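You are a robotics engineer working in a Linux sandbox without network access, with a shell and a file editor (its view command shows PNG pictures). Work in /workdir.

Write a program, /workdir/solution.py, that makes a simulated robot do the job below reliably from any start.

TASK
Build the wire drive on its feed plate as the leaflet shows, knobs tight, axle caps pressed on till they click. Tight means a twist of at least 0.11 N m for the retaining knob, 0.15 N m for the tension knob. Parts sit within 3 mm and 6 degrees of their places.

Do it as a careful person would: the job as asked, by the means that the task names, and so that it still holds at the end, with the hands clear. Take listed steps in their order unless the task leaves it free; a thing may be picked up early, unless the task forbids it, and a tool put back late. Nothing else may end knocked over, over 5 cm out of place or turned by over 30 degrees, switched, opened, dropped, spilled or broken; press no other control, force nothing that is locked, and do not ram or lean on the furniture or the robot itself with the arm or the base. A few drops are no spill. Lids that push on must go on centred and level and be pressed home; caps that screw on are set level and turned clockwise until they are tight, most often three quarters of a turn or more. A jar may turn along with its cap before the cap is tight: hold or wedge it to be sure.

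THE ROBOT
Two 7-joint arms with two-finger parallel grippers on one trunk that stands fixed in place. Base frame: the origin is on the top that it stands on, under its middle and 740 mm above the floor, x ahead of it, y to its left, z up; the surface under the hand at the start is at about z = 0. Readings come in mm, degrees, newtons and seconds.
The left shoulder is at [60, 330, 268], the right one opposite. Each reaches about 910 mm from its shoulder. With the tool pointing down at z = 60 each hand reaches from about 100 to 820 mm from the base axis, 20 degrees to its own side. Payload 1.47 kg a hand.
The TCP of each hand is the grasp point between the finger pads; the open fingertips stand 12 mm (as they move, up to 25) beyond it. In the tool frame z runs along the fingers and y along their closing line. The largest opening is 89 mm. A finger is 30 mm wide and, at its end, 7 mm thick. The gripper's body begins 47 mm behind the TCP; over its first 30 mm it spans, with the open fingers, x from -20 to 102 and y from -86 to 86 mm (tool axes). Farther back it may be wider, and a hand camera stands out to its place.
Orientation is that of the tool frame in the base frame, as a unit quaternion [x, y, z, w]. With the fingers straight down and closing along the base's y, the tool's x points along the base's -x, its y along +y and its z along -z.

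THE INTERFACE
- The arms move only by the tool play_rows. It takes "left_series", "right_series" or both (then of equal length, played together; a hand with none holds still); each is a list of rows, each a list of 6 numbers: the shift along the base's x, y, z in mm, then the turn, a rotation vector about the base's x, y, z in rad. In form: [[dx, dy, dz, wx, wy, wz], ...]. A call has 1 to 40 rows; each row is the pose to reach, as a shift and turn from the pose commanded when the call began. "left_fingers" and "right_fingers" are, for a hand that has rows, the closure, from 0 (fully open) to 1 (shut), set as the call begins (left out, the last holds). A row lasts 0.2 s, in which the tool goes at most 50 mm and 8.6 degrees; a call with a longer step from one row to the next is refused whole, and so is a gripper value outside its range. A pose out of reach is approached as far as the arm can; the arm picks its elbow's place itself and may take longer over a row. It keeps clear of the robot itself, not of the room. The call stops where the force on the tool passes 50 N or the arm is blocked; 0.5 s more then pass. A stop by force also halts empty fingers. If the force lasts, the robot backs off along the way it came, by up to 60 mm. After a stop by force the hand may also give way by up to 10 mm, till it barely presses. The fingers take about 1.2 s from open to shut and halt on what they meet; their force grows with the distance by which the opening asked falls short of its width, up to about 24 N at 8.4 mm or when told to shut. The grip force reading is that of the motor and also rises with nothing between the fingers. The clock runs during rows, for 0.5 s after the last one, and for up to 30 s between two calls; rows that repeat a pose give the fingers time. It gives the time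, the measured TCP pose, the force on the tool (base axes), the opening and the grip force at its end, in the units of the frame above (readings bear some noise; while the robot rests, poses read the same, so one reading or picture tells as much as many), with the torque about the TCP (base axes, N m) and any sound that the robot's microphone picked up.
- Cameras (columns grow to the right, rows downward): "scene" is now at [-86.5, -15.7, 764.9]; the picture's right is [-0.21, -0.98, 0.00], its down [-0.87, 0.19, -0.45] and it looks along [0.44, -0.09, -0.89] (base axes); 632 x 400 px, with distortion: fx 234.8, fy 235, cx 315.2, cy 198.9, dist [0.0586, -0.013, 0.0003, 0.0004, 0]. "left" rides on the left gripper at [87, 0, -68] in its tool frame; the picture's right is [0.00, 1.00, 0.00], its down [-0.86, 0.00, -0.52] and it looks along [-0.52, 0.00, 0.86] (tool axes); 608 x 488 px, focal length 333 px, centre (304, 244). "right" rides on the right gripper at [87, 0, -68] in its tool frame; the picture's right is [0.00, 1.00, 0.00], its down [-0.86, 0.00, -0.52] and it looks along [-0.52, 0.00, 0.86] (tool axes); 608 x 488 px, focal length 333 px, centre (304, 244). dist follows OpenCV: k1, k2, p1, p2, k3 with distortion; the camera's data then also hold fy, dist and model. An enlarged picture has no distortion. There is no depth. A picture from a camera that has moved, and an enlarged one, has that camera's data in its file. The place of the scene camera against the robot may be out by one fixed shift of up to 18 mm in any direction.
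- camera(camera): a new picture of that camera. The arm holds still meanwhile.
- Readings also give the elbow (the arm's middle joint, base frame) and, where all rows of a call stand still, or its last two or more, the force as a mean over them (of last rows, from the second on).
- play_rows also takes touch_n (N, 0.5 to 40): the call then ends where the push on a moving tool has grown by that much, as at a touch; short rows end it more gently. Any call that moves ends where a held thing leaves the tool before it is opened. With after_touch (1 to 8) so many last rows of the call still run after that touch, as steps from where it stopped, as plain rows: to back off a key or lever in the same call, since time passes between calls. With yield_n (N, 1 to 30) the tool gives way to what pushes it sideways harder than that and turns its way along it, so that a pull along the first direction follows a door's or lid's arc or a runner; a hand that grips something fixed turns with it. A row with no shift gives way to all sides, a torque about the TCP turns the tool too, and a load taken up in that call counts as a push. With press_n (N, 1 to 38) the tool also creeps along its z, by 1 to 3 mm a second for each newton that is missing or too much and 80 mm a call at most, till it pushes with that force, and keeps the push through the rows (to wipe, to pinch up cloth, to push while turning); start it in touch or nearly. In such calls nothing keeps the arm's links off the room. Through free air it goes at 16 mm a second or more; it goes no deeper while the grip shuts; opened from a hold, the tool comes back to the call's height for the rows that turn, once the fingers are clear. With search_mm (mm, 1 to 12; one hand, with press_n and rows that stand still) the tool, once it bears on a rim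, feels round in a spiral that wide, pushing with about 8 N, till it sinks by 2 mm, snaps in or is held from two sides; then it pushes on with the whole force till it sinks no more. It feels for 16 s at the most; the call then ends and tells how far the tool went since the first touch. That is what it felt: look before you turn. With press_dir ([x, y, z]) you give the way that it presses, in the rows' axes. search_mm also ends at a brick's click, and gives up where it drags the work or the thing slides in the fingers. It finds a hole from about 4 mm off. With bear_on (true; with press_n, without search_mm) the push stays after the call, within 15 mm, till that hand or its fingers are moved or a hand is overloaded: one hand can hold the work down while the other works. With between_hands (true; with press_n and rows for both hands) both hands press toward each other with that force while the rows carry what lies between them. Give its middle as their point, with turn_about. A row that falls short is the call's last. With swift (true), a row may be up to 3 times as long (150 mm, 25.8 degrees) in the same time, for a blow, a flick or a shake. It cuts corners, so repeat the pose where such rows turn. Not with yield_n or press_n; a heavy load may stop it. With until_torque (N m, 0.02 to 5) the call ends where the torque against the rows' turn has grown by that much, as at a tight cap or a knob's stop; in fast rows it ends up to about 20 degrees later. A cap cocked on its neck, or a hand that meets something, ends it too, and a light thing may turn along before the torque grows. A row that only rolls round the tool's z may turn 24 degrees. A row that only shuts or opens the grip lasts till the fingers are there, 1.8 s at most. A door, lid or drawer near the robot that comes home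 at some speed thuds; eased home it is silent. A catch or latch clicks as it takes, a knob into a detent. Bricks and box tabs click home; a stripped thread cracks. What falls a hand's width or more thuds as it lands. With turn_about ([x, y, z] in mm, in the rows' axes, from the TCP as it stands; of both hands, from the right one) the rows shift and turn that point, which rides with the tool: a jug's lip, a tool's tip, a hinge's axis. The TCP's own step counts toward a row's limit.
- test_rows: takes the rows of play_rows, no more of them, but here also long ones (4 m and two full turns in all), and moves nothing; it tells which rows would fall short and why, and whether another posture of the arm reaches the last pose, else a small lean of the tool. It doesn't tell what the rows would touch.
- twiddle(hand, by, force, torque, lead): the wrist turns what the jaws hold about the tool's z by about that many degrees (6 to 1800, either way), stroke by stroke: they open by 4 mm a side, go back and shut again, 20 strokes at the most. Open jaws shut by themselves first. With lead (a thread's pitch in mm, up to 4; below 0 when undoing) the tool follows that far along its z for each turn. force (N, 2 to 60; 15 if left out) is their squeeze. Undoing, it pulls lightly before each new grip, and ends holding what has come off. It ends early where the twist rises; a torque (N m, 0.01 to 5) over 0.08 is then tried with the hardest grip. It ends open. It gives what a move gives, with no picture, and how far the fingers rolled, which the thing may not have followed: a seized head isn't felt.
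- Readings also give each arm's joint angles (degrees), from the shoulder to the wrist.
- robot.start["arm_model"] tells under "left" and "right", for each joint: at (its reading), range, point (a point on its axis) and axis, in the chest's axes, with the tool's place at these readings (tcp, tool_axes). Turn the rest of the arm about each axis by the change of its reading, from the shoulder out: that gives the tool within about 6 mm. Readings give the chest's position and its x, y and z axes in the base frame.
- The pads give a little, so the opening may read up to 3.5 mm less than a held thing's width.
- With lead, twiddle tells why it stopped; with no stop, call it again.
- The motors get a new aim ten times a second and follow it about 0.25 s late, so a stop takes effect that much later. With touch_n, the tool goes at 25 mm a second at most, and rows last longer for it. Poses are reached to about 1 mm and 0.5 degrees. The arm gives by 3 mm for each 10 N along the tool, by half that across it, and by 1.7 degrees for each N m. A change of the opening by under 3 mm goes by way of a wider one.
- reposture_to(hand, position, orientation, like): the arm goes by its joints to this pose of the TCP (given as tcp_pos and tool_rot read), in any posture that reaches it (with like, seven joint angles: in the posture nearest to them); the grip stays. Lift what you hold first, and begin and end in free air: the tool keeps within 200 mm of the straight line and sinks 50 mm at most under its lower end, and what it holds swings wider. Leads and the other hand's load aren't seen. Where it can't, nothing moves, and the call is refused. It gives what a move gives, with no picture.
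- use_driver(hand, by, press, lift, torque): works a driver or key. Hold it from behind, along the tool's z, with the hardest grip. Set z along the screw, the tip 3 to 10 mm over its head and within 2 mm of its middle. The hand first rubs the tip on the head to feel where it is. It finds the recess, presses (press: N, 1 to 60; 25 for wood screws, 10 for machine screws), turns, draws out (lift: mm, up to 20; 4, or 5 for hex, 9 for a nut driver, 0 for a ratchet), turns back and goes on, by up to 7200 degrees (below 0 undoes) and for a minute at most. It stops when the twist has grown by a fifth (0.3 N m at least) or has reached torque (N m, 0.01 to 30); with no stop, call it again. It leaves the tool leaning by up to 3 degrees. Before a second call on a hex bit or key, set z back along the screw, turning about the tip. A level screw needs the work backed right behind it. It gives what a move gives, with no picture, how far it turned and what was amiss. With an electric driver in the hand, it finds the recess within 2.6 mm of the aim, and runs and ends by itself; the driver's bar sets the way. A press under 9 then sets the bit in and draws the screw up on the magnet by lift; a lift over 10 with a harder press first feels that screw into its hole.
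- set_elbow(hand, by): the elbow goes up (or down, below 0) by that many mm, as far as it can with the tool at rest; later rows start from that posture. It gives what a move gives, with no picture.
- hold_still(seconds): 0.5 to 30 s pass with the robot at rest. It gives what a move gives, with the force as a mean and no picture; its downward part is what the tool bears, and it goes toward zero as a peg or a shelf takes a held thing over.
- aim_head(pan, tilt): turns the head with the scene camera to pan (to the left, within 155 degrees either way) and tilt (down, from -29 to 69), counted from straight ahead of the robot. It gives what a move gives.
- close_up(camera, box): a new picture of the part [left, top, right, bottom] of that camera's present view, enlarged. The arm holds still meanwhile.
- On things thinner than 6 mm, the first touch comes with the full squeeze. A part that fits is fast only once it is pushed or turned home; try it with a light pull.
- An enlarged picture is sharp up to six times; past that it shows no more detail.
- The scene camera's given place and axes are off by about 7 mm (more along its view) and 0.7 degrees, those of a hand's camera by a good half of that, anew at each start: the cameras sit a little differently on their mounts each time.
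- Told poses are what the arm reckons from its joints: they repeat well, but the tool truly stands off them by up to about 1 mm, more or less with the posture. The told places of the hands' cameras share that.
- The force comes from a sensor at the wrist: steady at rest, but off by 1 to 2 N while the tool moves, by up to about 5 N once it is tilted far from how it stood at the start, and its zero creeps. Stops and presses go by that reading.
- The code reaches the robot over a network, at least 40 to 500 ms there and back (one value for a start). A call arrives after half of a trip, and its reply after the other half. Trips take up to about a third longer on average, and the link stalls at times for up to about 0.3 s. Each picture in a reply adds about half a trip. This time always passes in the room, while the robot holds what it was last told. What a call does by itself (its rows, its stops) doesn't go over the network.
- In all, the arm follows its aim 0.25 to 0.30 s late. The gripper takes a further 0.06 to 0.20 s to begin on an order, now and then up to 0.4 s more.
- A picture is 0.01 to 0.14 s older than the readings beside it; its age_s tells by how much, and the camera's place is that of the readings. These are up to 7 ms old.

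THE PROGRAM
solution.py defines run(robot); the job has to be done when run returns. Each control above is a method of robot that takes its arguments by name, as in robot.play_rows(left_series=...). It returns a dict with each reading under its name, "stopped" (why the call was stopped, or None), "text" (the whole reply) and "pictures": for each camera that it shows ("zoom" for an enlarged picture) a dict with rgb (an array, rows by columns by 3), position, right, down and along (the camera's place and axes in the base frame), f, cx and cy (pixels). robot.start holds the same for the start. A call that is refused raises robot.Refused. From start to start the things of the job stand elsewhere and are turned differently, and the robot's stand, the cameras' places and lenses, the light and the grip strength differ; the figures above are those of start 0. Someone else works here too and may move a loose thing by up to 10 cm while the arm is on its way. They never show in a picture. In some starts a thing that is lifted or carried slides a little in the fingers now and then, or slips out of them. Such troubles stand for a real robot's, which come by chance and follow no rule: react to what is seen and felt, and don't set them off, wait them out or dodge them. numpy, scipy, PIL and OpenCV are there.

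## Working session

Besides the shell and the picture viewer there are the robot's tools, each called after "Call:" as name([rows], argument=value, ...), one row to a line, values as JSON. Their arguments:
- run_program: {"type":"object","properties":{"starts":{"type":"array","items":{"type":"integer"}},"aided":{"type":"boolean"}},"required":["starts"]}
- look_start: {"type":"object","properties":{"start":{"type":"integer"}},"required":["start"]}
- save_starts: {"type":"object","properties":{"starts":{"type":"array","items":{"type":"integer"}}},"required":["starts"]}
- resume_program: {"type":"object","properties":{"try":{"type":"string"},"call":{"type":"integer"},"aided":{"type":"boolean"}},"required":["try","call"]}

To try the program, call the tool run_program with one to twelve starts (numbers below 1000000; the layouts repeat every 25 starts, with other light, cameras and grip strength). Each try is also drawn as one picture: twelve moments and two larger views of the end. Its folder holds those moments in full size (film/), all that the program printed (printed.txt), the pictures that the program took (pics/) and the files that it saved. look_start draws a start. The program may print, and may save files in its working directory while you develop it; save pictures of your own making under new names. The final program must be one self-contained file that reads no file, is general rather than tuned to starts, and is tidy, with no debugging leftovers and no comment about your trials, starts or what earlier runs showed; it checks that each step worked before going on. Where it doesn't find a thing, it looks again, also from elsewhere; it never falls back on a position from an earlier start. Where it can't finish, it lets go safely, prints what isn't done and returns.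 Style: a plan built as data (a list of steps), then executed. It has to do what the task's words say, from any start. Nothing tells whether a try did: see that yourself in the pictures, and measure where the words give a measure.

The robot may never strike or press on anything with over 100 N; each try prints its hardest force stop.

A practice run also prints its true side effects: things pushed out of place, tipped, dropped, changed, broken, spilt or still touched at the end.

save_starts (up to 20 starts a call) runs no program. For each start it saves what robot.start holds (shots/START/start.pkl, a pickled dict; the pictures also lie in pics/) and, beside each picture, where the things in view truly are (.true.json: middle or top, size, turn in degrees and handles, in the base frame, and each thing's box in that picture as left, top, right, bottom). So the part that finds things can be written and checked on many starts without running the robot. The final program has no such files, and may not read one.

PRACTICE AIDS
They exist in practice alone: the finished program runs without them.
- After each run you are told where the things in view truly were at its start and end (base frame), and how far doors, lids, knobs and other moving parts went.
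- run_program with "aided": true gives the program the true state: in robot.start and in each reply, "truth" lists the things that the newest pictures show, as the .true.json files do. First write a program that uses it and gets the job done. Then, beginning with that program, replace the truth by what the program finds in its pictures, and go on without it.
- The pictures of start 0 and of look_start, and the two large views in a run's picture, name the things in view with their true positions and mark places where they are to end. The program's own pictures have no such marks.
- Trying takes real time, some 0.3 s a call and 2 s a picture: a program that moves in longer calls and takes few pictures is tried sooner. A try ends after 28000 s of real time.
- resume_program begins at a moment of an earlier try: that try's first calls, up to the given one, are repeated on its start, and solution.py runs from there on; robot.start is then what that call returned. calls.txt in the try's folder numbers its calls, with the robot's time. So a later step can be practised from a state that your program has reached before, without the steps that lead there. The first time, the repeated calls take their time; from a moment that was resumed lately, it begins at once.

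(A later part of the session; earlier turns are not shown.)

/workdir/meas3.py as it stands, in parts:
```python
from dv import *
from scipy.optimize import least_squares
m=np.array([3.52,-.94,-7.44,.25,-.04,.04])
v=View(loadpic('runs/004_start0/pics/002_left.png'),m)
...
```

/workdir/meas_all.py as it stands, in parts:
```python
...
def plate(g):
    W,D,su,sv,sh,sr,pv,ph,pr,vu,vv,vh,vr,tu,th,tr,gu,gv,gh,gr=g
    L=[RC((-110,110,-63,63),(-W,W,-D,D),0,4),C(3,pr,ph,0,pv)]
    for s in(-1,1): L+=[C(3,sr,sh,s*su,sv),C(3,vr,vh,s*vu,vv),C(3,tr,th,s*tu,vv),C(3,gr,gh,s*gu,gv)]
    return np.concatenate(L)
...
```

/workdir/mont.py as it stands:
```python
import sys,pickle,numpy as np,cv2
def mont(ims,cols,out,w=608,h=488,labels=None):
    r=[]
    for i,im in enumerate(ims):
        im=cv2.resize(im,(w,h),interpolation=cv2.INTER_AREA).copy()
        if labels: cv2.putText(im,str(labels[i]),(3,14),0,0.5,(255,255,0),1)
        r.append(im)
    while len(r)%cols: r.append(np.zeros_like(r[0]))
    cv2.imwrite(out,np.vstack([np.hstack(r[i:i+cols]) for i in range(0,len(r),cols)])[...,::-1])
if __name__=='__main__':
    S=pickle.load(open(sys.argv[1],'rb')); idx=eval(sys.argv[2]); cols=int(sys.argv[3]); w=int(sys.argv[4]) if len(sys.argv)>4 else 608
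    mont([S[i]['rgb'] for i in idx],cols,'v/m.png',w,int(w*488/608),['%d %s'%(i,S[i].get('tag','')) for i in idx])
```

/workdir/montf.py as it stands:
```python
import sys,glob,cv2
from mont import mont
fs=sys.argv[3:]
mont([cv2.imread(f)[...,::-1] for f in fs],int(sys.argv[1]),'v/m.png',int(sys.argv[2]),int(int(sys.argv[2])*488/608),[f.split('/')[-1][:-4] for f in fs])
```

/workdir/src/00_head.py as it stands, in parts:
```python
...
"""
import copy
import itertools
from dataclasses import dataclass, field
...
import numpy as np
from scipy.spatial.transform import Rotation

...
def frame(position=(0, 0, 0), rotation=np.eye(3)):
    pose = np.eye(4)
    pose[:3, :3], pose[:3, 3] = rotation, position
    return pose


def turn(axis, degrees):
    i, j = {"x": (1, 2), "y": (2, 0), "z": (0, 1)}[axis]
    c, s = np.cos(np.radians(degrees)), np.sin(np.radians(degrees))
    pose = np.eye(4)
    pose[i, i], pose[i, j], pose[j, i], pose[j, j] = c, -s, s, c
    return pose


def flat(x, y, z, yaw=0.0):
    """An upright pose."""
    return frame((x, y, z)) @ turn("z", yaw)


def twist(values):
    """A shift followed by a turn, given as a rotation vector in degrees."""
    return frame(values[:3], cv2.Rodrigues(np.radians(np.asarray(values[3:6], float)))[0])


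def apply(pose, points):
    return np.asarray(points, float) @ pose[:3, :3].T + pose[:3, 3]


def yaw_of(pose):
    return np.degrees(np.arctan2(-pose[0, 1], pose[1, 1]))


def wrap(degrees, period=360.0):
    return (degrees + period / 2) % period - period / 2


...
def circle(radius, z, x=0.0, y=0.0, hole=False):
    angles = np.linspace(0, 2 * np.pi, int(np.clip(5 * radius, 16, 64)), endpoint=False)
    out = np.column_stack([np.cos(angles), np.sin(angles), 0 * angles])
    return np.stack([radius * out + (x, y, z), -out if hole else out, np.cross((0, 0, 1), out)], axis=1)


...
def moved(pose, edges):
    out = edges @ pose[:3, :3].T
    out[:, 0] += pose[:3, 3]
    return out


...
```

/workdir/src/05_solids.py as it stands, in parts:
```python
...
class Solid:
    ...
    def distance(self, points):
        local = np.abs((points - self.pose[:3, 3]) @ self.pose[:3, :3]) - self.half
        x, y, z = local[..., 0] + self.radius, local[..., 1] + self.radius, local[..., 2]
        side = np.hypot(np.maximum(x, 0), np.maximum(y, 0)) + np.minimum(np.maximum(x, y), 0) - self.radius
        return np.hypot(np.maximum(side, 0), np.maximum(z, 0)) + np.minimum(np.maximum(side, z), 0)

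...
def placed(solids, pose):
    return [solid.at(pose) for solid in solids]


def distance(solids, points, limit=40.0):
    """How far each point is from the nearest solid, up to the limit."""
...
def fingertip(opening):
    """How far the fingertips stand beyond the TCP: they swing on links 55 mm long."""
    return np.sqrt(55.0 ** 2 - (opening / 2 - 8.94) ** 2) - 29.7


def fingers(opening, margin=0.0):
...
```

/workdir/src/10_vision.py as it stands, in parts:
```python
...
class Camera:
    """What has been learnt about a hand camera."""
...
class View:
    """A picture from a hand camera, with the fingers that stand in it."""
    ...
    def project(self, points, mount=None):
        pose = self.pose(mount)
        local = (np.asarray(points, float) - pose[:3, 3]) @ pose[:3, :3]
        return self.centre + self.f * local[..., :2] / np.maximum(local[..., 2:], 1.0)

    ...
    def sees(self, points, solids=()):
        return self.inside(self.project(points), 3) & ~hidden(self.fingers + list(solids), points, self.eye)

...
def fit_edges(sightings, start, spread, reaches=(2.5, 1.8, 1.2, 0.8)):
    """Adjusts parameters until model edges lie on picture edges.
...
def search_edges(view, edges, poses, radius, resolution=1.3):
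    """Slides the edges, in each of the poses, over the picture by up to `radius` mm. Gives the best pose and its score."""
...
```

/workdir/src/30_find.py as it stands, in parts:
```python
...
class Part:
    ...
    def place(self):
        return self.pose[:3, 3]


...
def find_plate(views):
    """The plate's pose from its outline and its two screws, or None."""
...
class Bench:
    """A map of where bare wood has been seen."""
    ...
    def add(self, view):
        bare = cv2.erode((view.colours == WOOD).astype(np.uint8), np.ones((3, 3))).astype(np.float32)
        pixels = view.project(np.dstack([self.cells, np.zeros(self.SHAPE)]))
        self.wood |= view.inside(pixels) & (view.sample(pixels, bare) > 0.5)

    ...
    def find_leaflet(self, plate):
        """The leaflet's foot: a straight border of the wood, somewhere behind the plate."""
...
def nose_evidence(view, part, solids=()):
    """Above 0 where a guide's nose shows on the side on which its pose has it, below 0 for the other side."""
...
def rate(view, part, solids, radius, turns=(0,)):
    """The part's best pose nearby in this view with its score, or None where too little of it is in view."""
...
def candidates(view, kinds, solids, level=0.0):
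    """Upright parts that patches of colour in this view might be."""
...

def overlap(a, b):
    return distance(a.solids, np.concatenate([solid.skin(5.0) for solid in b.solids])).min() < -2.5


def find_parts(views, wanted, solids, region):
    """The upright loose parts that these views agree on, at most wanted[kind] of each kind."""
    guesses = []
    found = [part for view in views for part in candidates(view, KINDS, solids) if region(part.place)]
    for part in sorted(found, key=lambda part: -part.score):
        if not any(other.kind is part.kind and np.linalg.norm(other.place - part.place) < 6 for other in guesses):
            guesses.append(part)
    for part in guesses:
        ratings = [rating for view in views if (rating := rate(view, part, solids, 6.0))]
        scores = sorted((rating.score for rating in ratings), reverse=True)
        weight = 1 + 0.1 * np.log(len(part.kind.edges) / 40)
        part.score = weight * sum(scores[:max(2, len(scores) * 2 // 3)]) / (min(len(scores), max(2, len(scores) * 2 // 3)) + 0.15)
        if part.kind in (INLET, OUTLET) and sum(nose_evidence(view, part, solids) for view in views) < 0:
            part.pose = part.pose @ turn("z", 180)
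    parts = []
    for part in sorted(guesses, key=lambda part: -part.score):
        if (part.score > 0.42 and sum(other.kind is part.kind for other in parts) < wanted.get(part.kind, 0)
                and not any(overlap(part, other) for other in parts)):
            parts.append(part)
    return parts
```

View /workdir/v/m.png

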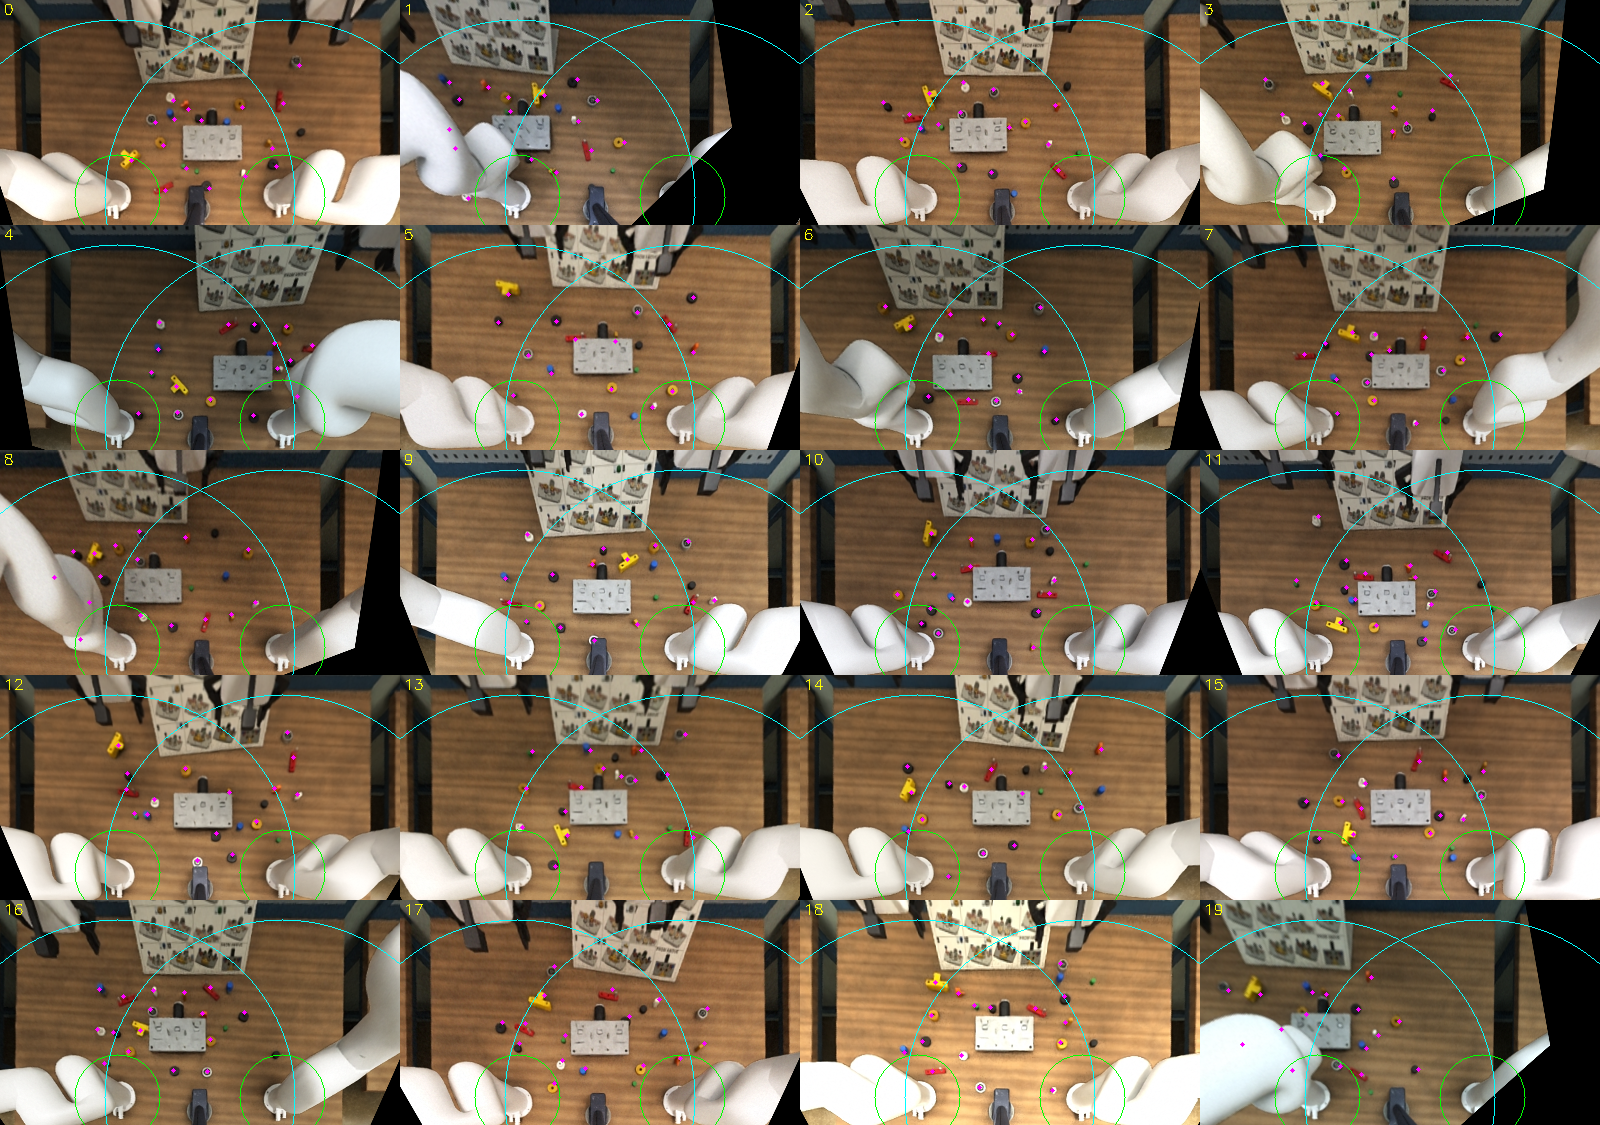

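```bash
cd /workdir
cat > src/40_arm.py <<'EOF'


# ---------------------------------------------------------------- the arms

DOWN = turn("y", 180)
ROW_SHIFT, ROW_TURN, MAX_ROWS = 44.0, 7.8, 40
NEAREST, FARTHEST = 180.0, 712.0      # of the wrist from its shoulder
WRIST_LENGTH = 240.0
ROLL_RANGE = (30.0, 330.0)
ROUTE_MARGIN = 8.0


class Setback(Exception):
    """Something did not go as planned; the step may be tried again."""


def hand_skin(opening):
    solids = fingers(opening)
    return np.concatenate([solid.skin(3.5 if index % 5 < 2 else 7.0) for index, solid in enumerate(solids)]
                          + [solid.skin(14.0) for solid in HAND_BODY])


def spread_over(poses, points):
    """The points in each of the poses."""
    poses = np.asarray(poses)
    return points @ poses[:, :3, :3].transpose(0, 2, 1) + poses[:, None, :3, 3]


def at_height(pose, z):
    return frame((0, 0, z - pose[2, 3])) @ pose


def raised(pose, height):
    return frame((0, 0, height)) @ pose


class Arm:
    def __init__(self, robot, side, readings):
        self.robot, self.side, self.readings = robot, side, readings
        self.sign = 1 if side == "left" else -1
        self.shoulder = SHOULDERS[side]
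        self.camera = Camera()
        self.plate = None       # the plate's pose as this arm reckons it

    def reading(self, name):
        return np.asarray(self.readings[f"{self.side}_{name}"], float)

    @property
    def pose(self):
        return frame(self.reading("tcp_pos"), Rotation.from_quat(self.reading("tool_rot")).as_matrix())

    @property
    def opening(self):
        return float(self.reading("grip_width"))

    def call(self, control, **arguments):
        reply = getattr(self.robot, control)(**arguments)
        self.readings.update(reply)
        return reply

    def polar(self, pose):
        """A pose as this arm sees it: bearing (outward), radius, height, roll of the wrist, and two leans."""
        x, y = pose[:2, 3] - self.shoulder
        bearing = np.degrees(np.arctan2(y, x))
        yaw, side_lean, lean = Rotation.from_matrix((pose @ DOWN)[:3, :3]).as_euler("ZXY", degrees=True)
        return np.array([self.sign * bearing, np.hypot(x, y), pose[2, 3], self.sign * (yaw - bearing) % 360, side_lean, lean])

    def unpolar(self, values):
        bearing, radius, z, roll, side_lean, lean = values
        return (flat(*self.shoulder, z, self.sign * bearing) @ flat(radius, 0, 0, self.sign * roll)
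                @ turn("x", side_lean) @ turn("y", lean) @ DOWN)

    def strain(self, pose):
        """0 for a comfortable pose, more near the limits of the arm, and infinite beyond them."""
        radius = np.linalg.norm(pose[:2, 3] - WRIST_LENGTH * pose[:2, 2] - self.shoulder)
        nearest = NEAREST - np.clip(0.4 * (pose[2, 3] - 25), 0, 25)
        roll = self.polar(pose)[3]
        slack = np.array([radius - nearest, FARTHEST - radius, 2 * (roll - ROLL_RANGE[0]), 2 * (ROLL_RANGE[1] - roll)])
        return np.inf if slack.min() < 0 else float(np.exp(-slack / 30).sum() + radius / 1000)

    def arc(self, start, goal):
        """Poses from start to goal that go round the shoulder and never wind the wrist past its stop."""
        a, b = self.polar(start), self.polar(goal)
        change = b - a
        shift = np.linalg.norm([np.radians(change[0]) * max(a[1], b[1]), change[1], change[2]])
        angle = abs(change[0] + change[3]) + np.hypot(change[4], change[5])
        count = int(np.ceil(max(shift / ROW_SHIFT, angle / ROW_TURN)))
        return [self.unpolar(a + change * (index + 1) / count) for index in range(count)]

    def route(self, start, goal, solids):
        """An arc that keeps the hand off the solids; if need be it backs into the open before it turns. Or None."""
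        open_place = self.unpolar((-35, 400, 0, 0, 0, 0))[:3, 3]
        skin = np.concatenate([solid.skin(16.0) for solid in HAND_BODY + fingers(50.0)])

        def backed(pose, length):
            way = (open_place - pose[:3, 3]) * (1, 1, 0)
            return frame(way * min(1.0, length / (np.linalg.norm(way) + 1e-9))) @ pose

        margin = min(ROUTE_MARGIN, distance(solids, spread_over([start, goal], skin)).min() - 1.5)
        for first, last in sorted(itertools.product((0, 70, 150), repeat=2), key=sum):
            stops = [start, backed(start, first), backed(goal, last), goal]
            path = [pose for a, b in zip(stops, stops[1:]) if not np.allclose(a, b) for pose in self.arc(a, b)] or [goal]
            if distance(solids, spread_over(path, skin), 20.0).min() > margin:
                return path
        return None

    def rows(self, poses):
        here = self.pose
        return {f"{self.side}_series": [[*map(float, pose[:3, 3] - here[:3, 3]),
                                         *map(float, Rotation.from_matrix(pose[:3, :3] @ here[:3, :3].T).as_rotvec())]
                                        for pose in poses]}

    def reaches(self, poses):
        keep = np.unique(np.linspace(0, len(poses) - 1, MAX_ROWS).round().astype(int))
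        try:
            return "fall short" not in self.robot.test_rows(**self.rows([poses[index] for index in keep]))["text"]
        except self.robot.Refused:
            return True

    def play(self, poses, opening=None, **options):
        """Moves through the poses, and tells why it was stopped, if it was."""
        if opening is not None:
            options[f"{self.side}_fingers"] = float(np.clip(1 - opening / FULL_OPENING, 0, 1))
        return self.call("play_rows", **self.rows(poses), **options)["stopped"]

    def line(self, goal, step=ROW_SHIFT):
        """Poses on the straight way to the goal."""
        here = self.pose
        shift = goal[:3, 3] - here[:3, 3]
        spin = Rotation.from_matrix(goal[:3, :3] @ here[:3, :3].T).as_rotvec()
        count = max(1, int(np.ceil(max(np.linalg.norm(shift) / step, np.degrees(np.linalg.norm(spin)) / ROW_TURN))))
        return [frame(here[:3, 3] + shift * share, Rotation.from_rotvec(spin * share).as_matrix() @ here[:3, :3])
                for share in np.linspace(0, 1, count + 1)[1:]]

    def follow(self, path, opening=None):
        for poses in np.array_split(path, -(-len(path) // MAX_ROWS)):
            if stopped := self.play(poses, opening):
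                raise Setback(f"the {self.side} hand was stopped: {stopped}")
            if np.linalg.norm(self.pose[:3, 3] - poses[-1][:3, 3]) > 5:
                raise Setback(f"the {self.side} hand fell short")

    def move(self, goal, opening=None, step=ROW_SHIFT):
        self.follow(self.line(goal, step), opening)

    def feel(self, goal, force, step=5.0):
        """Moves straight to the goal unless the hand meets something, and tells whether it did."""
        stopped = self.play(self.line(goal, step), touch_n=force)
        if stopped and "as much as was asked" not in stopped:
            raise Setback(f"the {self.side} hand was stopped: {stopped}")
        return bool(stopped)

    def set_fingers(self, opening):
        self.play([self.pose], opening)

    def look(self):
        return View(self.robot.camera(camera=self.side)["pictures"][self.side], self.camera, self.opening)

    def look_at(self, points, border):
        """An enlarged picture of these points and `border` mm round them."""
        eye = self.pose @ CAMERA_IN_TOOL @ twist(self.camera.mount)
        local = apply(np.linalg.inv(eye), points)
        picture = self.robot.start["pictures"][self.side]
        size = np.array(np.shape(picture["rgb"])[1::-1], float)
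        pixels = (picture["cx"], picture["cy"]) + picture["f"] * local[:, :2] / local[:, 2:]
        half = (np.ptp(pixels, axis=0) / 2 + border * picture["f"] / local[:, 2].min()) / size
        half = np.clip(half.max(), 1 / 12, 1 / 2) * size
        middle = np.clip((pixels.min(0) + pixels.max(0)) / 2, half, size - half)
        reply = self.robot.close_up(camera=self.side, box=[*map(float, middle - half), *map(float, middle + half)])
        return View(reply["pictures"]["zoom"], self.camera, self.opening)
EOF
cat > src/45_grips.py <<'EOF'


# ---------------------------------------------------------------- ways to hold a part

@dataclass(eq=False)
class Grip:
    """The tool's pose in a part's frame, the part's width between the fingers, and how poor a hold that is."""
    tool: np.ndarray
    width: float
    cost: float


def grips(width, place, depth, yaws=(0,), slides=(0, -5, 5, -9, 9), leans=(0, -14, 14, -26, 26), cost=0.0):
    """Holds with the fingertips at `place`, `depth` below the top of the faces that they squeeze."""
    found = []
    for yaw, slide, lean in itertools.product(yaws, slides, leans):
        lift = (16 - slide * np.sign(lean)) * np.sin(np.radians(abs(lean)))
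        if lift < depth - 4:
            tool = (raised(flat(*place, yaw), lift) @ turn("y", lean) @ DOWN
                    @ frame((-slide, 0, -fingertip(width))))
            found.append(Grip(tool, width, cost + (slide / 9) ** 2 + abs(lean) / 12 + lift / depth))
    return found


GUIDE_GRIPS = grips(12, (0, 0, 17), 19, (0, 180)) + grips(16, (0, 0, 24), 12, (90, 270), cost=1)
GRIPS = {LEVER: (grips(20, (19, 0, 2), 8, (0, 180), slides=(0, -5, 5))
                 + [grip for x in (3, -12, -26, 32) for grip in grips(20, (x, 0, 2), 8, (0, 180), slides=(0,), cost=1)]
                 + grips(10, (31.1, 0, 14), 20, range(0, 360, 30), slides=(0, -8, 8), leans=(0, -20, 20), cost=3)),
         INLET: GUIDE_GRIPS,
         CENTRE: GUIDE_GRIPS,
         OUTLET: GUIDE_GRIPS,
         GEAR: grips(39, (0, 0, 2), 8),
         PINION: grips(18, (0, 0, 13), 12),
         DRIVE_ROLLER: grips(40, (0, 0, 3), 13),
         PRESSURE_ROLLER: grips(40, (0, 0, 3), 13),
         CAP: grips(18, (0, 0, 3), 11),
         RETAINING_KNOB: grips(27, (0, 0, 4), 12),
         TENSION_KNOB: grips(24, (0, 0, 27), 13),
         GUARD: ([grip for x in (-31, 31) for grip in grips(20, (x, 0, 12), 18, (0, 180), slides=(0,))]
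                 + [grip for x in (-38, 38) for grip in grips(20, (x, 0, 12), 18, (0, 180), slides=(0,), cost=1.5)])}
PICK_GAP, RELEASE_GAP = 4.0, 1.7       # between each finger and the part


def crowding(poses, opening, solids, least):
    """For each pose of the hand, a cost for coming near the solids; infinite where a gap is under `least`."""
    points, cost = spread_over(poses, hand_skin(opening)), np.zeros(len(poses))
    for solid in solids:
        extent = np.abs(solid.pose[:3, :3]) @ solid.half + 12
        near = (np.abs(points - solid.pose[:3, 3]) < extent).all(-1)
        if near.any():
            gaps = np.full(near.shape, np.inf)
            gaps[near] = solid.distance(points[near])
            gaps = gaps.min(1)
            cost += np.where(gaps < least, np.inf, 3 * np.exp(-(np.maximum(gaps, least) - least) / 2))
    return cost


def holds(kind, pose, grip, gap, solids, least):
    """The tool poses that give this grip on a part in this pose, each with its cost."""
    poses = [pose @ turn("z", yaw) @ grip.tool for yaw in np.arange(0, 360, kind.period or 10)]
    costs = crowding(poses, grip.width + 2 * gap, solids, least)
    return [(cost, tool) for cost, tool in zip(costs, poses) if np.isfinite(cost)]
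EOF
cat > src/50_plan.py <<'EOF'


# ---------------------------------------------------------------- the plan

@dataclass(eq=False)
class Step:
    """One part to fit. Heights are above the plate."""
    picture: int           # its number in the leaflet
    kind: Kind
    seat: np.ndarray       # in the plate's frame
    entry: float           # where the part's underside first meets its pin or socket
    on_axle: bool = False  # the seat moves with the play of a lever
    click: bool = False
    torque: float = 0.0    # N m

    @property
    def name(self):
        side = {-1: " on the wire-in side", 0: "", 1: " on the torch side"}[int(np.sign(self.seat[0, 3]))]
        return f"step {self.picture}: {self.kind.name}{side}"


def pair(picture, kind, place, z, entry, **finish):
    return [Step(picture, kind, flat(side * place[0], place[1], z, 90 + 90 * side), entry, **finish) for side in (-1, 1)]


PLAN = [*pair(2, LEVER, PIVOT, 0, 21.8),
        Step(3, INLET, flat(-OUTER_SOCKET, WIRE_LINE, 0, 0), 10),
        Step(3, CENTRE, flat(0, WIRE_LINE, 0, 0), 10),
        Step(3, OUTLET, flat(OUTER_SOCKET, WIRE_LINE, 0, 180), 10),
        *pair(4, GEAR, SHAFT, 0, 36.2),
        Step(4, PINION, flat(*MOTOR_SHAFT, 0), 19.6),
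        *pair(5, DRIVE_ROLLER, SHAFT, 10, 36.2),
        *pair(6, PRESSURE_ROLLER, AXLE, 10, 34, on_axle=True),
        *pair(7, CAP, AXLE, 26, 34, on_axle=True, click=True),
        *pair(8, RETAINING_KNOB, SHAFT, 26, 36.2, torque=0.11),
        *pair(9, TENSION_KNOB, STUD, 10, 21.8, torque=0.15),
        Step(10, GUARD, flat(0, GUARD_PIN[1], 0), 17.7)]
EOF
```

```text
(no output)
```

```bash
cd /workdir && python3 - <<'EOF'
s=open('src/30_find.py').read()
old=s[s.index('def overlap(a, b):'):]
new='''def overlap(a, b):
    return np.linalg.norm(a.place - b.place) < 100 and any(
        distance(p.solids, np.concatenate([solid.skin(4.0) for solid in q.solids])).min() < -1.5 for p, q in ((a, b), (b, a)))


def find_parts(views, solids, region):
    """The upright loose parts that these views agree on, the surest first."""
    guesses = []
    found = [part for view in views for part in candidates(view, KINDS, solids) if region(part.place)]
    for part in sorted(found, key=lambda part: -part.score):
        if not any(other.kind is part.kind and np.linalg.norm(other.place - part.place) < 6 for other in guesses):
            guesses.append(part)
    for part in guesses:
        ratings = [rating for view in views if (rating := rate(view, part, solids, 4.0))]
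        scores = sorted((rating.score for rating in ratings), reverse=True)[:max(2, len(ratings) * 2 // 3)]
        part.score = (1 + 0.1 * np.log(len(part.kind.edges) / 40)) * sum(scores) / (len(scores) + 0.15)
        if part.kind in (INLET, OUTLET) and sum(nose_evidence(view, part, solids) for view in views) < 0:
            part.pose = part.pose @ turn("z", 180)
    parts = []
    for part in sorted(guesses, key=lambda part: -part.score):
        if part.score > 0.45 and not any(overlap(part, other) for other in parts):
            parts.append(part)
    return parts


# ---------------------------------------------------------------- measuring things

def measure(view, edges, pose, spread, solids=(), radius=0.0, turns=(0,), reaches=(1.8, 1.2, 0.8, 0.6)):
    """Fits the pose of a thing that is roughly known. Gives it with the share of its visible edges that agree.

    `spread` is the doubt in its three shifts and three turns, along the axes of the base.
    """
    edges = edges[view.sees(apply(pose, edges[:, 0]), solids)]
    if len(edges) < 8:
        return pose, 0.0
    if radius:
        pose, _ = search_edges(view, edges, [pose @ turn("z", a) for a in turns], radius, 2.5)
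    middle = frame(apply(pose, edges[:, 0].mean(0)))

    def adjusted(values):
        return middle @ twist(values) @ np.linalg.inv(middle) @ pose

    values, (confirmed,) = fit_edges([(view, lambda x: (moved(adjusted(x), edges), None))], np.zeros(6),
                                     np.maximum(spread, 1e-3), reaches)
    return adjusted(values), float(confirmed.mean())


def calibrate(views, plate):
    """The camera's mount and the plate's pose, from views of the bare plate from several sides. Or None."""
    marks, sightings = np.array([(x, y, z) for x in (-100, 100) for y in (-60, 60) for z in (0, 20)]), []
    for view in views:
        edges = PLATE_EDGES[view.sees(apply(plate, PLATE_EDGES[:, 0]), placed(PLATE_SOLIDS, plate))]
        pose, _ = max((search_edges(view, edges, [raised(plate, z) @ turn("z", a) for a in np.arange(-2, 2.1)], 20, 1.0)
                       for z in range(-12, 13, 3)), key=lambda pair: pair[1])
        pose, share = measure(view, edges, pose, (3, 3, 3, 0.7, 0.7, 1), reaches=(3, 2.5, 1.8, 1.2))
        if share > 0.5:
            sightings.append((view, edges, view.project(apply(pose, marks))))
    if len(sightings) < 3:
        return None

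    def plate_of(x):
        return plate @ flat(x[6], x[7], 0, x[8])

    spread = np.array([5, 5, 7, 0.6, 0.6, 0.6, 10, 10, 2])
    rough = least_squares(lambda x: np.concatenate(
        [(view.project(apply(plate_of(x), marks), x[:6]) - pixels).ravel() for view, _, pixels in sightings] + [x / spread]),
        np.zeros(9)).x
    x, confirmed = fit_edges([(view, lambda x, edges=edges: (moved(plate_of(x), edges), x[:6]))
                              for view, edges, _ in sightings], rough, spread, (2.5, 1.8, 1.2, 1.0))
    return (x[:6], plate_of(x)) if np.concatenate(confirmed).mean() > 0.5 else None
'''
open('src/30_find.py','w').write(s.replace(old,new))
s=open('src/00_head.py').read()
s=s.replace("import copy\n","").replace("from scipy.spatial","from scipy.optimize import least_squares\nfrom scipy.spatial")
s=s.replace('''def twist(values):''','''def raised(pose, height):
    return frame((0, 0, height)) @ pose


def at_height(pose, z):
    return raised(pose, z - pose[2, 3])


def twist(values):''')
open('src/00_head.py','w').write(s)
s=open('src/40_arm.py').read()
s=s[:s.index('def at_height')]+s[s.index('class Arm:'):]
open('src/40_arm.py','w').write(s)
EOF
cat > src/60_job.py <<'EOF'


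# ---------------------------------------------------------------- the job

TRAVEL_HEIGHT = 145.0      # of the TCP of an empty hand
CARRY_HEIGHT = 118.0       # of the underside of a part in the hand
PARK = (65, 380, 310, 180, 0, 22)
SURVEY = [(bearing, 420, 310, 180, 0, 22) for bearing in (65, 22, -20, -58)]
ATTEMPTS = 6


class Job:
    def __init__(self, robot):
        readings = dict(robot.start)
        self.robot = robot
        self.arms = [Arm(robot, side, readings) for side in SHOULDERS]
        self.bench = Bench()
        self.plate = self.leaflet = None
        self.loose = []         # the parts on the bench
        self.done = []          # the steps

    # -------- what stands where

    def tall_solids(self):
        return ROBOT_SOLIDS + (placed(LEAFLET_SOLIDS, self.leaflet) if self.leaflet is not None else [])

    def assembly(self):
        """The plate with the parts on it, in its own frame."""
        return PLATE_SOLIDS + [solid for step in self.done for solid in placed(step.kind.solids, step.seat)]

    def fixed_solids(self):
        return self.tall_solids() + placed(self.assembly(), self.plate)

    def solids(self, but=None):
        return self.fixed_solids() + [solid for part in self.loose if part is not but for solid in part.solids]

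    def in_region(self, place):
        return abs(apply(np.linalg.inv(self.plate), place)[0]) < 580 and -60 < place[0] < 760

    def take_stock(self, views):
        """Brings the list of loose parts up to date with these views."""
        solids = self.fixed_solids()
        found = find_parts(views, solids, self.in_region)
        for part in self.loose:
            if not any(overlap(part, other) for other in found):
                ratings = [rating for view in views if (rating := rate(view, part, self.solids(part), 3.0))]
                if not ratings or max(rating.score for rating in ratings) > 0.3:
                    found.append(part)
        self.loose = found

    # -------- getting about

    def travel(self, arm, goal, opening=None):
        """Takes the hand to a pose in the air above the work, with the other hand out of its way."""
        for other in self.arms:
            if other is not arm and np.linalg.norm(other.pose[:3, 3] - other.unpolar(PARK)[:3, 3]) > 20:
                self.swing(other, other.unpolar(PARK))
        self.swing(arm, goal, opening)

    def swing(self, arm, goal, opening=None):
        start = at_height(arm.pose, max(arm.pose[2, 3], min(goal[2, 3], TRAVEL_HEIGHT + 15)))
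        path = arm.route(start, goal, self.tall_solids())
        if path is None:
            raise Setback(f"the {arm.side} hand has no clear way")
        if start[2, 3] - arm.pose[2, 3] > 5:
            arm.move(start)
        arm.follow(path, opening)

    # -------- looking round

    def survey(self):
        views = []
        for arm in self.arms:
            self.swing(arm, arm.unpolar(PARK), FULL_OPENING)
        for arm in self.arms:
            for stop in SURVEY:
                self.travel(arm, arm.unpolar(stop))
                views.append(arm.look())
        self.plate = find_plate(views)
        if self.plate is None:
            raise Setback("the feed plate was not found")
        for view in views:
            self.bench.add(view)
        self.leaflet = self.bench.find_leaflet(self.plate)
        for arm in reversed(self.arms):
            self.calibrate(arm)
        self.plate = min(self.arms, key=lambda arm: np.linalg.norm(arm.shoulder - self.plate[:2, 3])).plate
        self.take_stock(views)

    def calibrate(self, arm):
        bearing, radius = arm.polar(self.plate @ DOWN)[:2]
        views = []
        for roll, height in ((55, 120), (140, 90), (220, 120), (305, 90)):
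            stop = (bearing, np.clip(radius, NEAREST + 20, FARTHEST - 15), PLATE_HEIGHT + height, roll, 0, 0)
            self.travel(arm, arm.unpolar(stop))
            views.append(arm.look())
        result = calibrate(views, self.plate)
        if result is None:
            raise Setback(f"the {arm.side} camera could not be set on the plate")
        arm.camera.mount, arm.plate = result

    # -------- choosing a hold

    def choose(self, step, parts):
        """The arm, part, grip and the tool's poses at the bench and at the seat that leave the most room."""
        best = (np.inf, None)
        seat_solids = placed(self.assembly(), self.plate) + self.tall_solids()
        for grip in sorted(GRIPS[step.kind], key=lambda grip: grip.cost):
            if grip.cost + self.least_cost > best[0]:
                break
            seats = holds(step.kind, self.plate @ step.seat, grip, RELEASE_GAP, seat_solids, 0.6)
            for part in parts if seats else []:
                picks = holds(step.kind, part.pose, grip, PICK_GAP, self.solids(part), 1.5)
                for arm in self.arms if picks else []:
                    (a, pick), (b, seat) = (min(((cost + arm.strain(tool), tool) for cost, tool in options),
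                                                key=lambda pair: pair[0]) for options in (picks, seats))
                    cost = grip.cost + a + b + 0.7 * (arm.pose[2, 3] > 250)
                    if cost < best[0]:
                        best = (cost, (arm, part, grip, pick, seat))
        return best[1]

    least_cost = 1.0

    # -------- picking up

    def pick(self, arm, part, grip, tool):
        """Takes the part off the bench and gives its pose in the tool's frame."""
        kind, hold = part.kind, np.linalg.inv(part.pose) @ tool
        self.travel(arm, at_height(tool, TRAVEL_HEIGHT), grip.width + 2 * PICK_GAP)
        turning = 3.0 if kind.period else 0.0
        pose, share = measure(arm.look(), kind.edges, part.pose, (2, 2, 0, 0, 0, turning), self.solids(part), 8,
                              (-6, -3, 0, 3, 6) if kind.period else (0,))
        if share < 0.5:
            raise Setback(f"the {kind.name} is not where it was")
        above = kind.height - apply(hold, (0, 0, fingertip(grip.width)))[2]
        arm.move(raised(pose @ hold, above + 28))
        pose, share = measure(arm.look_at(apply(pose, kind.edges[:, 0]), 6), kind.edges, pose, (1, 1, 0, 0, 0, turning),
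                              self.solids(part), 3)
        if share < 0.5:
            raise Setback(f"the {kind.name} is not where it was")
        part.pose = pose
        arm.move(raised(pose @ hold, above + 4), step=10)
        if arm.feel(pose @ hold, 5):
            raise Setback(f"the fingers met something beside the {kind.name}")
        arm.set_fingers(0)
        if not -4.5 < arm.opening - grip.width < 1.5:
            raise Setback(f"the fingers did not close on the {kind.name}")
        self.loose.remove(part)
        held = np.linalg.inv(arm.pose) @ pose
        held[1, 3] = np.linalg.inv(hold)[1, 3]
        pose, share = measure(arm.look_at(apply(arm.pose @ held, kind.edges[:, 0]), 4), kind.edges, arm.pose @ held,
                              (1, 1, 0, 0, 0, turning), kind.solids and placed(kind.solids, arm.pose @ held))
        return np.linalg.inv(arm.pose) @ pose

    # -------- fitting

    def sight(self, arm, step, held, seat):
        """From one picture above the seat: where the seat is, and how the part lies in the hand."""
        kind, plate = step.kind, arm.plate
        part = arm.pose @ held
        points = np.vstack([apply(part, kind.edges[:, 0]), apply(plate @ step.seat, circle(30, step.entry - step.seat[2, 3])[:, 0])])
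        view = arm.look_at(points, 5)
        solids = placed(self.assembly(), plate) + placed(kind.solids, part)
        plate, plate_share = measure(view, PLATE_EDGES, plate, (0.8, 0.8, 0.3, 0, 0, 0.1), solids, 2)
        seat = plate @ seat
        if step.on_axle:
            axle, _ = measure(view, circle(3.7, 0), at_height(seat, plate[2, 3] + step.entry), (1, 1, 0, 0, 0, 0), solids, 2)
            seat = at_height(axle, seat[2, 3])
        part, share = measure(view, kind.edges, part, (1, 1, 1, 1, 1, 1 if kind.period else 0), placed(kind.solids, part), 3)
        return seat, np.linalg.inv(view.tool) @ part

    def insert(self, arm, step, held, seat):
        goal = seat @ np.linalg.inv(held)
        lead = step.entry - step.seat[2, 3]
        arm.move(raised(goal, lead + 12), step=15)
        arm.move(raised(goal, lead + 5), step=4)
        arm.move(raised(goal, lead + 1.5), step=4)
        arm.feel(raised(goal, -2), 8, step=3)
        return arm.pose[2, 3] - goal[2, 3]

    def release(self, arm, grip):
        arm.set_fingers(grip.width + 2 * RELEASE_GAP)
        arm.move(at_height(arm.pose, TRAVEL_HEIGHT + 10), step=20)

    def fit(self, step):
        choice = self.choose(step, [part for part in self.loose if part.kind is step.kind])
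        if choice is None:
            raise Setback("no way to hold it")
        arm, part, grip, pick, tool = choice
        held = self.pick(arm, part, grip, pick)
        seat = np.linalg.inv(self.plate) @ tool @ np.linalg.inv(grip.tool)
        hover = raised(arm.plate @ seat @ np.linalg.inv(held), CARRY_HEIGHT - PLATE_HEIGHT - seat[2, 3])
        arm.move(raised(arm.pose, CARRY_HEIGHT), step=25)
        self.travel(arm, hover)
        seat, held = self.sight(arm, step, held, seat)
        short = self.insert(arm, step, held, seat)
        return arm, grip, held, seat, short
EOF
cat > dev_tail.py <<'EOF'


# ================= DEV
import pickle, os, time, sys
np.set_printoptions(suppress=True, precision=2, linewidth=200)
class Spy:
    def __init__(s, robot, n=0):
        s.r=robot; s.start=robot.start; s.Refused=robot.Refused; s.n=n; s.truth=None; s.t=0
    def __getattr__(s, name):
        def f(**kw):
            s.n+=1
            try: out=getattr(s.r,name)(**kw)
            except s.Refused as e:
                log('REFUSED',name,e); raise
            s.t=out.get('t',s.t)
            if out.get('truth'): s.truth=out['truth']
            side=kw.get('hand') or ('left' if 'left_series' in kw else 'right')
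            if name in('camera','close_up'): log(f'#{s.n}',name,kw['camera'])
            elif name=='test_rows': log(f'#{s.n}',name,out['text'][:200])
            else:
                rows=kw.get(side+'_series',[])
                log(f'#{s.n} t{s.t:.0f}',name,side,len(rows),np.round(rows[-1][:3],1) if rows else '',{k:(round(v,2) if isinstance(v,float) else v) for k,v in kw.items() if 'series' not in k},
                    '->',out.get(side+'_tcp_pos'),'F',out.get(side+'_force'),'M',out.get(side+'_wrist_torque'),'w',out.get(side+'_grip_width'),out.get('stopped') or '',
                    {k:v for k,v in out.items() if not k.startswith(('left_','right_','chest','head')) and k not in('t','text','stopped','pictures','truth')} or '')
                if name!='play_rows' or 'press_n' in kw: log('   TEXT',' | '.join(l for l in out['text'].split('\n') if not l.startswith(('left_','right_','chest','head','t:'))))
            return out
        return f
LOG=None
def log(*a):
    global LOG
    if LOG is None: LOG=open('log.txt','w')
    print(*a,file=LOG,flush=True)
def pose_text(p):
    return '%s yaw %.2f tilt %s'%(p[:3,3].round(2),yaw_of(p),np.degrees(p[:2,2]).round(2))
_measure=measure
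NM=[0]
def measure(view,edges,pose,spread,solids=(),*a,**k):
    out,share=_measure(view,edges,pose,spread,solids,*a,**k)
    NM[0]+=1
    m=edges[:,0].mean(0)
    log('   measure',NM[0],sys._getframe(1).f_code.co_name,'d',(apply(out,m)-apply(pose,m)).round(2),'dyaw %.2f'%wrap(yaw_of(out)-yaw_of(pose)),'tilt',np.degrees(out[:2,2]).round(2),'share %.2f'%share,'n',view.sees(apply(pose,edges[:,0]),solids).sum())
    im=view.rgb.copy(); e=edges[view.sees(apply(pose,edges[:,0]),solids)]
    for p in view.project(apply(out,e[:,0])): cv2.circle(im,(int(p[0]*16),int(p[1]*16)),18,(0,255,0),-1,cv2.LINE_AA,4)
    cv2.imwrite('m%03d.jpg'%NM[0],im[...,::-1])
    return out,share
def save(job,spy):
    st=dict(n=spy.n,plate=job.plate,leaflet=job.leaflet,wood=job.bench.wood,loose=[(KINDS.index(p.kind),p.pose,p.score) for p in job.loose],done=[PLAN.index(s) for s in job.done],
            arms=[(a.camera.mount,a.camera.wood,a.plate) for a in job.arms],pics={k:{**v} for k,v in spy.start['pictures'].items()})
    pickle.dump(st,open('state%02d.pkl'%len(job.done),'wb')); log('== state',len(job.done),'call',spy.n)
def load(robot,path):
    st=pickle.load(open(path,'rb')); spy=Spy(robot,st['n']); spy.start=dict(spy.start); spy.start['pictures']=st['pics']; job=Job(spy)
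    job.plate,job.leaflet,job.bench.wood=st['plate'],st['leaflet'],st['wood']
    job.loose=[Part(KINDS[k],p,s) for k,p,s in st['loose']]; job.done=[PLAN[i] for i in st['done']]
    for a,(m,w,p) in zip(job.arms,st['arms']): a.camera.mount,a.camera.wood,a.plate=m,w,p
    return job,spy
EOF
cat > build.sh <<'EOF'
#!/bin/bash
cd /workdir
if [ "$1" = dev ]; then cat src/*.py dev_tail.py ${2:-dev_main.py} > solution.py; else cat src/*.py > solution.py; fi
python3 -m py_compile solution.py && wc -l solution.py
EOF
chmod +x build.sh
cat > dev_main.py <<'EOF'
def run(robot):
    spy=Spy(robot); job=Job(spy); t0=time.time()
    job.survey()
    for a in job.arms: log(a.side,a.camera.mount,pose_text(a.plate))
    log([(p.kind.name,p.place[:2].round(1).tolist(),round(p.score,2)) for p in job.loose])
    save(job,spy)
    for step in PLAN[:12]:
        log('=====',step.name,round(time.time()-t0))
        arm,grip,held,seat,short=job.fit(step)
        log('short',short,'held',pose_text(held),'grip',pose_text(np.linalg.inv(grip.tool)))
        print(step.name,arm.side,round(short,1),arm.reading('force'))
        job.release(arm,grip); job.done.append(step); save(job,spy)
        if short>3: break
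EOF
./build.sh dev
```

```text
1202 solution.py
```

Call:
run_program(starts=[0], aided=true)

```text
start 0: the program crashed; ended at 107 s after 45 calls; force stops 0; side effects: none; picture: runs/011_start0/film.png
truly, at the start (base frame, mm): pressure lever middle [90.0, 137.0, 17.0], turned -64.0 degrees; carrier gear middle [98.0, -37.0, 5.0], turned 75.0 degrees; grooved drive roller middle [269.0, 145.0, 8.0], turned -28.0 degrees; smooth pressure roller middle [359.0, 179.0, 8.0], turned -103.0 degrees; pressure lever middle [435.0, -332.0, 17.0], turned -6.0 degrees; carrier gear middle [184.0, -305.0, 5.0], turned -115.0 degrees; grooved drive roller middle [419.0, -171.0, 8.0], turned -89.0 degrees; smooth pressure roller middle [588.0, -397.0, 8.0], turned -11.0 degrees; motor pinion middle [449.0, 105.0, 13.0], turned 2.0 degrees; inlet guide middle [412.0, 47.0, 18.0], turned 92.0 degrees; centre guide middle [145.0, -180.0, 18.0], turned 169.0 degrees; outlet guide middle [257.0, -288.0, 18.0], turned 66.0 degrees; gear guard middle [210.0, 273.0, 15.0], turned -45.0 degrees; retaining knob middle [367.0, -6.0, 8.0], turned 121.0 degrees; tension knob middle [373.0, 102.0, 20.0], turned 108.0 degrees; axle cap middle [177.0, 55.0, 7.0], turned 20.0 degrees
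truly, at the end (base frame, mm): pressure lever middle [90.0, 137.0, 17.0], turned -64.0 degrees; carrier gear middle [98.0, -37.0, 5.0], turned 75.0 degrees; grooved drive roller middle [269.0, 145.0, 8.0], turned -28.0 degrees; smooth pressure roller middle [359.0, 179.0, 8.0], turned -103.0 degrees; pressure lever middle [376.0, -361.0, 17.0], turned -5.0 degrees; carrier gear middle [184.0, -305.0, 5.0], turned -115.0 degrees; grooved drive roller middle [419.0, -171.0, 8.0], turned -89.0 degrees; motor pinion middle [449.0, 105.0, 13.0], turned 2.0 degrees; inlet guide middle [412.0, 47.0, 18.0], turned 92.0 degrees; centre guide middle [145.0, -180.0, 18.0], turned 169.0 degrees; outlet guide middle [257.0, -288.0, 18.0], turned 66.0 degrees; gear guard middle [210.0, 273.0, 15.0], turned -45.0 degrees; retaining knob middle [367.0, -6.0, 8.0], turned 121.0 degrees; tension knob middle [373.0, 102.0, 20.0], turned 108.0 degrees; axle cap middle [177.0, 55.0, 7.0], turned 20.0 degrees; retaining knob middle [309.0, -417.0, 8.0], turned 111.0 degrees
Traceback (most recent call last):
  File "solution.py", line 1198, in run
    arm,grip,held,seat,short=job.fit(step)
                             ~~~~~~~^^^^^^
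  File "solution.py", line 1127, in fit
    held = self.pick(arm, part, grip, pick)
  File "solution.py", line 1077, in pick
    raise Setback(f"the {kind.name} is not where it was")
<run_path>.Setback: the pressure lever is not where it was
```

```bash
cd /workdir && cut -c1-260 runs/011_start0/log.txt | tail -32; tail -5 runs/011_start0/calls.txt; ls runs/011_start0
```

```text
   measure 1 calibrate d [ 0.69 -1.77 -2.27] dyaw -0.52 tilt [ 0.04 -0.48] share 0.53 n 422
   measure 2 calibrate d [ 0.72 -1.2  -2.85] dyaw -0.40 tilt [-0.44 -0.47] share 0.74 n 345
   measure 3 calibrate d [ 0.47  0.19 -0.08] dyaw 0.55 tilt [-0.28  0.54] share 0.98 n 415
   measure 4 calibrate d [-1.26  2.73 -5.74] dyaw 0.61 tilt [0.46 0.47] share 0.90 n 340
#29 t64 play_rows right 1 [ 0.   0.  19.1] {} -> [255.9, -57.1, 159.6] F [-0.1, 0.0, 0.0] M [0.01, -0.03, 0.0] w 88.8  {"right joints allow a turn about the tool's z of": [100.0, -350.0]}
#30 t69 play_rows right 19 [ -35.3 -617.3  150.4] {} -> [219.8, -674.8, 309.8] F [0.3, -0.1, -0.1] M [0.02, 0.06, 0.0] w 88.8  {"right joints allow a turn about the tool's z of": [220.0, -230.0]}
#31 t77 play_rows left 36 [  33.4 -732.4 -139.7] {} -> [255.2, -58.2, 170.3] F [0.0, 0.1, 0.0] M [-0.02, 0.02, -0.01] w 88.8  {"left joints allow a turn about the tool's z of": [50.0, -300.0]}
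#32 camera left
#33 t81 play_rows left 11 [  0.4   0.6 -30.3] {} -> [255.1, -57.1, 139.3] F [0.2, -0.1, 0.0] M [0.0, 0.04, -0.01] w 88.8  {"left joints allow a turn about the tool's z of": [130.0, -210.0]}
#34 camera left
#35 t83 play_rows left 1 [ 0.   0.  20.7] {} -> [255.2, -57.9, 161.1] F [0.3, 0.0, 0.2] M [-0.01, 0.05, -0.02] w 88.8  {"left joints allow a turn about the tool's z of": [130.0, -210.0]}
#36 t86 play_rows left 11 [0.4 0.3 8.9] {} -> [255.4, -57.0, 169.5] F [0.3, 0.3, -0.3] M [-0.05, 0.04, -0.01] w 88.8  {"left joints allow a turn about the tool's z of": [210.0, -130.0]}
#37 camera left
#38 t90 play_rows left 11 [  0.2  -0.6 -29.5] {} -> [255.5, -57.5, 140.0] F [0.2, 0.1, 0.0] M [-0.02, 0.03, -0.01] w 88.8  {"left joints allow a turn about the tool's z of": [300.0, -50.0]}
#39 camera left
   measure 5 calibrate d [-0.02  0.37  0.87] dyaw 0.11 tilt [-0.35  0.03] share 0.86 n 422
   measure 6 calibrate d [-0.38 -3.01  3.48] dyaw -0.06 tilt [-0.28 -0.22] share 0.75 n 353
   measure 7 calibrate d [ 2.22 -0.99  6.52] dyaw 0.09 tilt [ 0.43 -0.1 ] share 0.71 n 416
   measure 8 calibrate d [2.07 0.7  5.82] dyaw -1.84 tilt [0.26 0.01] share 0.59 n 351
left [ 3.08 -0.64 -7.41  0.36  0.1  -0.02] [250.76 -59.54  50.  ] yaw -89.90 tilt [0. 0.]
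right [ 1.31  2.89  2.05 -0.19 -0.51 -0.42] [251.3 -59.7  50. ] yaw -89.32 tilt [0. 0.]
[('pressure roller', [591.5, -395.9], np.float64(1.03)), ('pressure roller', [358.8, 179.8], np.float64(1.03)), ('drive roller', [418.7, -171.5], np.float64(0.98)), ('drive roller', [268.7, 145.4], np.float64(0.97)), ('tension knob', [337.0, -117.9], np.float6
== state 0 call 39
===== step 2: pressure lever on the wire-in side 119
#40 t95 play_rows left 1 [ 0.  0. 20.] {} -> [255.3, -57.5, 160.5] F [0.3, 0.1, -0.2] M [-0.02, 0.05, -0.02] w 88.8  {"left joints allow a turn about the tool's z of": [300.0, -50.0]}
#41 t101 play_rows left 23 [-34.7 731.9 149.5] {} -> [221.6, 673.6, 310.1] F [0.1, -0.1, -0.3] M [0.0, 0.01, 0.0] w 88.8  {"left joints allow a turn about the tool's z of": [230.0, -220.0]}
#42 t105 play_rows right 11 [ 195.6  344.2 -164.5] {'right_fingers': 0.68} -> [416.4, -330.0, 145.0] F [0.1, -0.4, -0.3] M [0.06, 0.01, 0.0] w 28.1  {"right joints allow a turn about the tool's z of": [170.0, -230.0]}
#43 camera right
   measure 9 pick d [-1.92  0.77  0.  ] dyaw 0.09 tilt [0. 0.] share 0.84 n 178
#44 t106 play_rows right 2 [ -1.8   0.2 -57.7] {} -> [414.5, -330.7, 87.8] F [0.1, -0.1, 0.1] M [0.02, 0.0, -0.01] w 28.1  {"right joints allow a turn about the tool's z of": [170.0, -220.0]}
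#45 close_up right
   measure 10 pick d [ 1.98 -2.79 -0.  ] dyaw -0.82 tilt [-0.  0.] share 0.04 n 178
41 101.4 s play_rows
42 104.6 s play_rows
43 105.0 s camera
44 106.5 s play_rows
45 106.9 s close_up
calls.txt
film
film.png
log.txt
m001.jpg
m002.jpg
m003.jpg
m004.jpg
m005.jpg
m006.jpg
m007.jpg
m008.jpg
m009.jpg
m010.jpg
pics
printed.txt
solution.py
state00.pkl
```

```bash
cd /workdir && python3 montf.py 2 800 runs/011_start0/m00{1,2,7,8}.jpg
```

```text
(no output)
```

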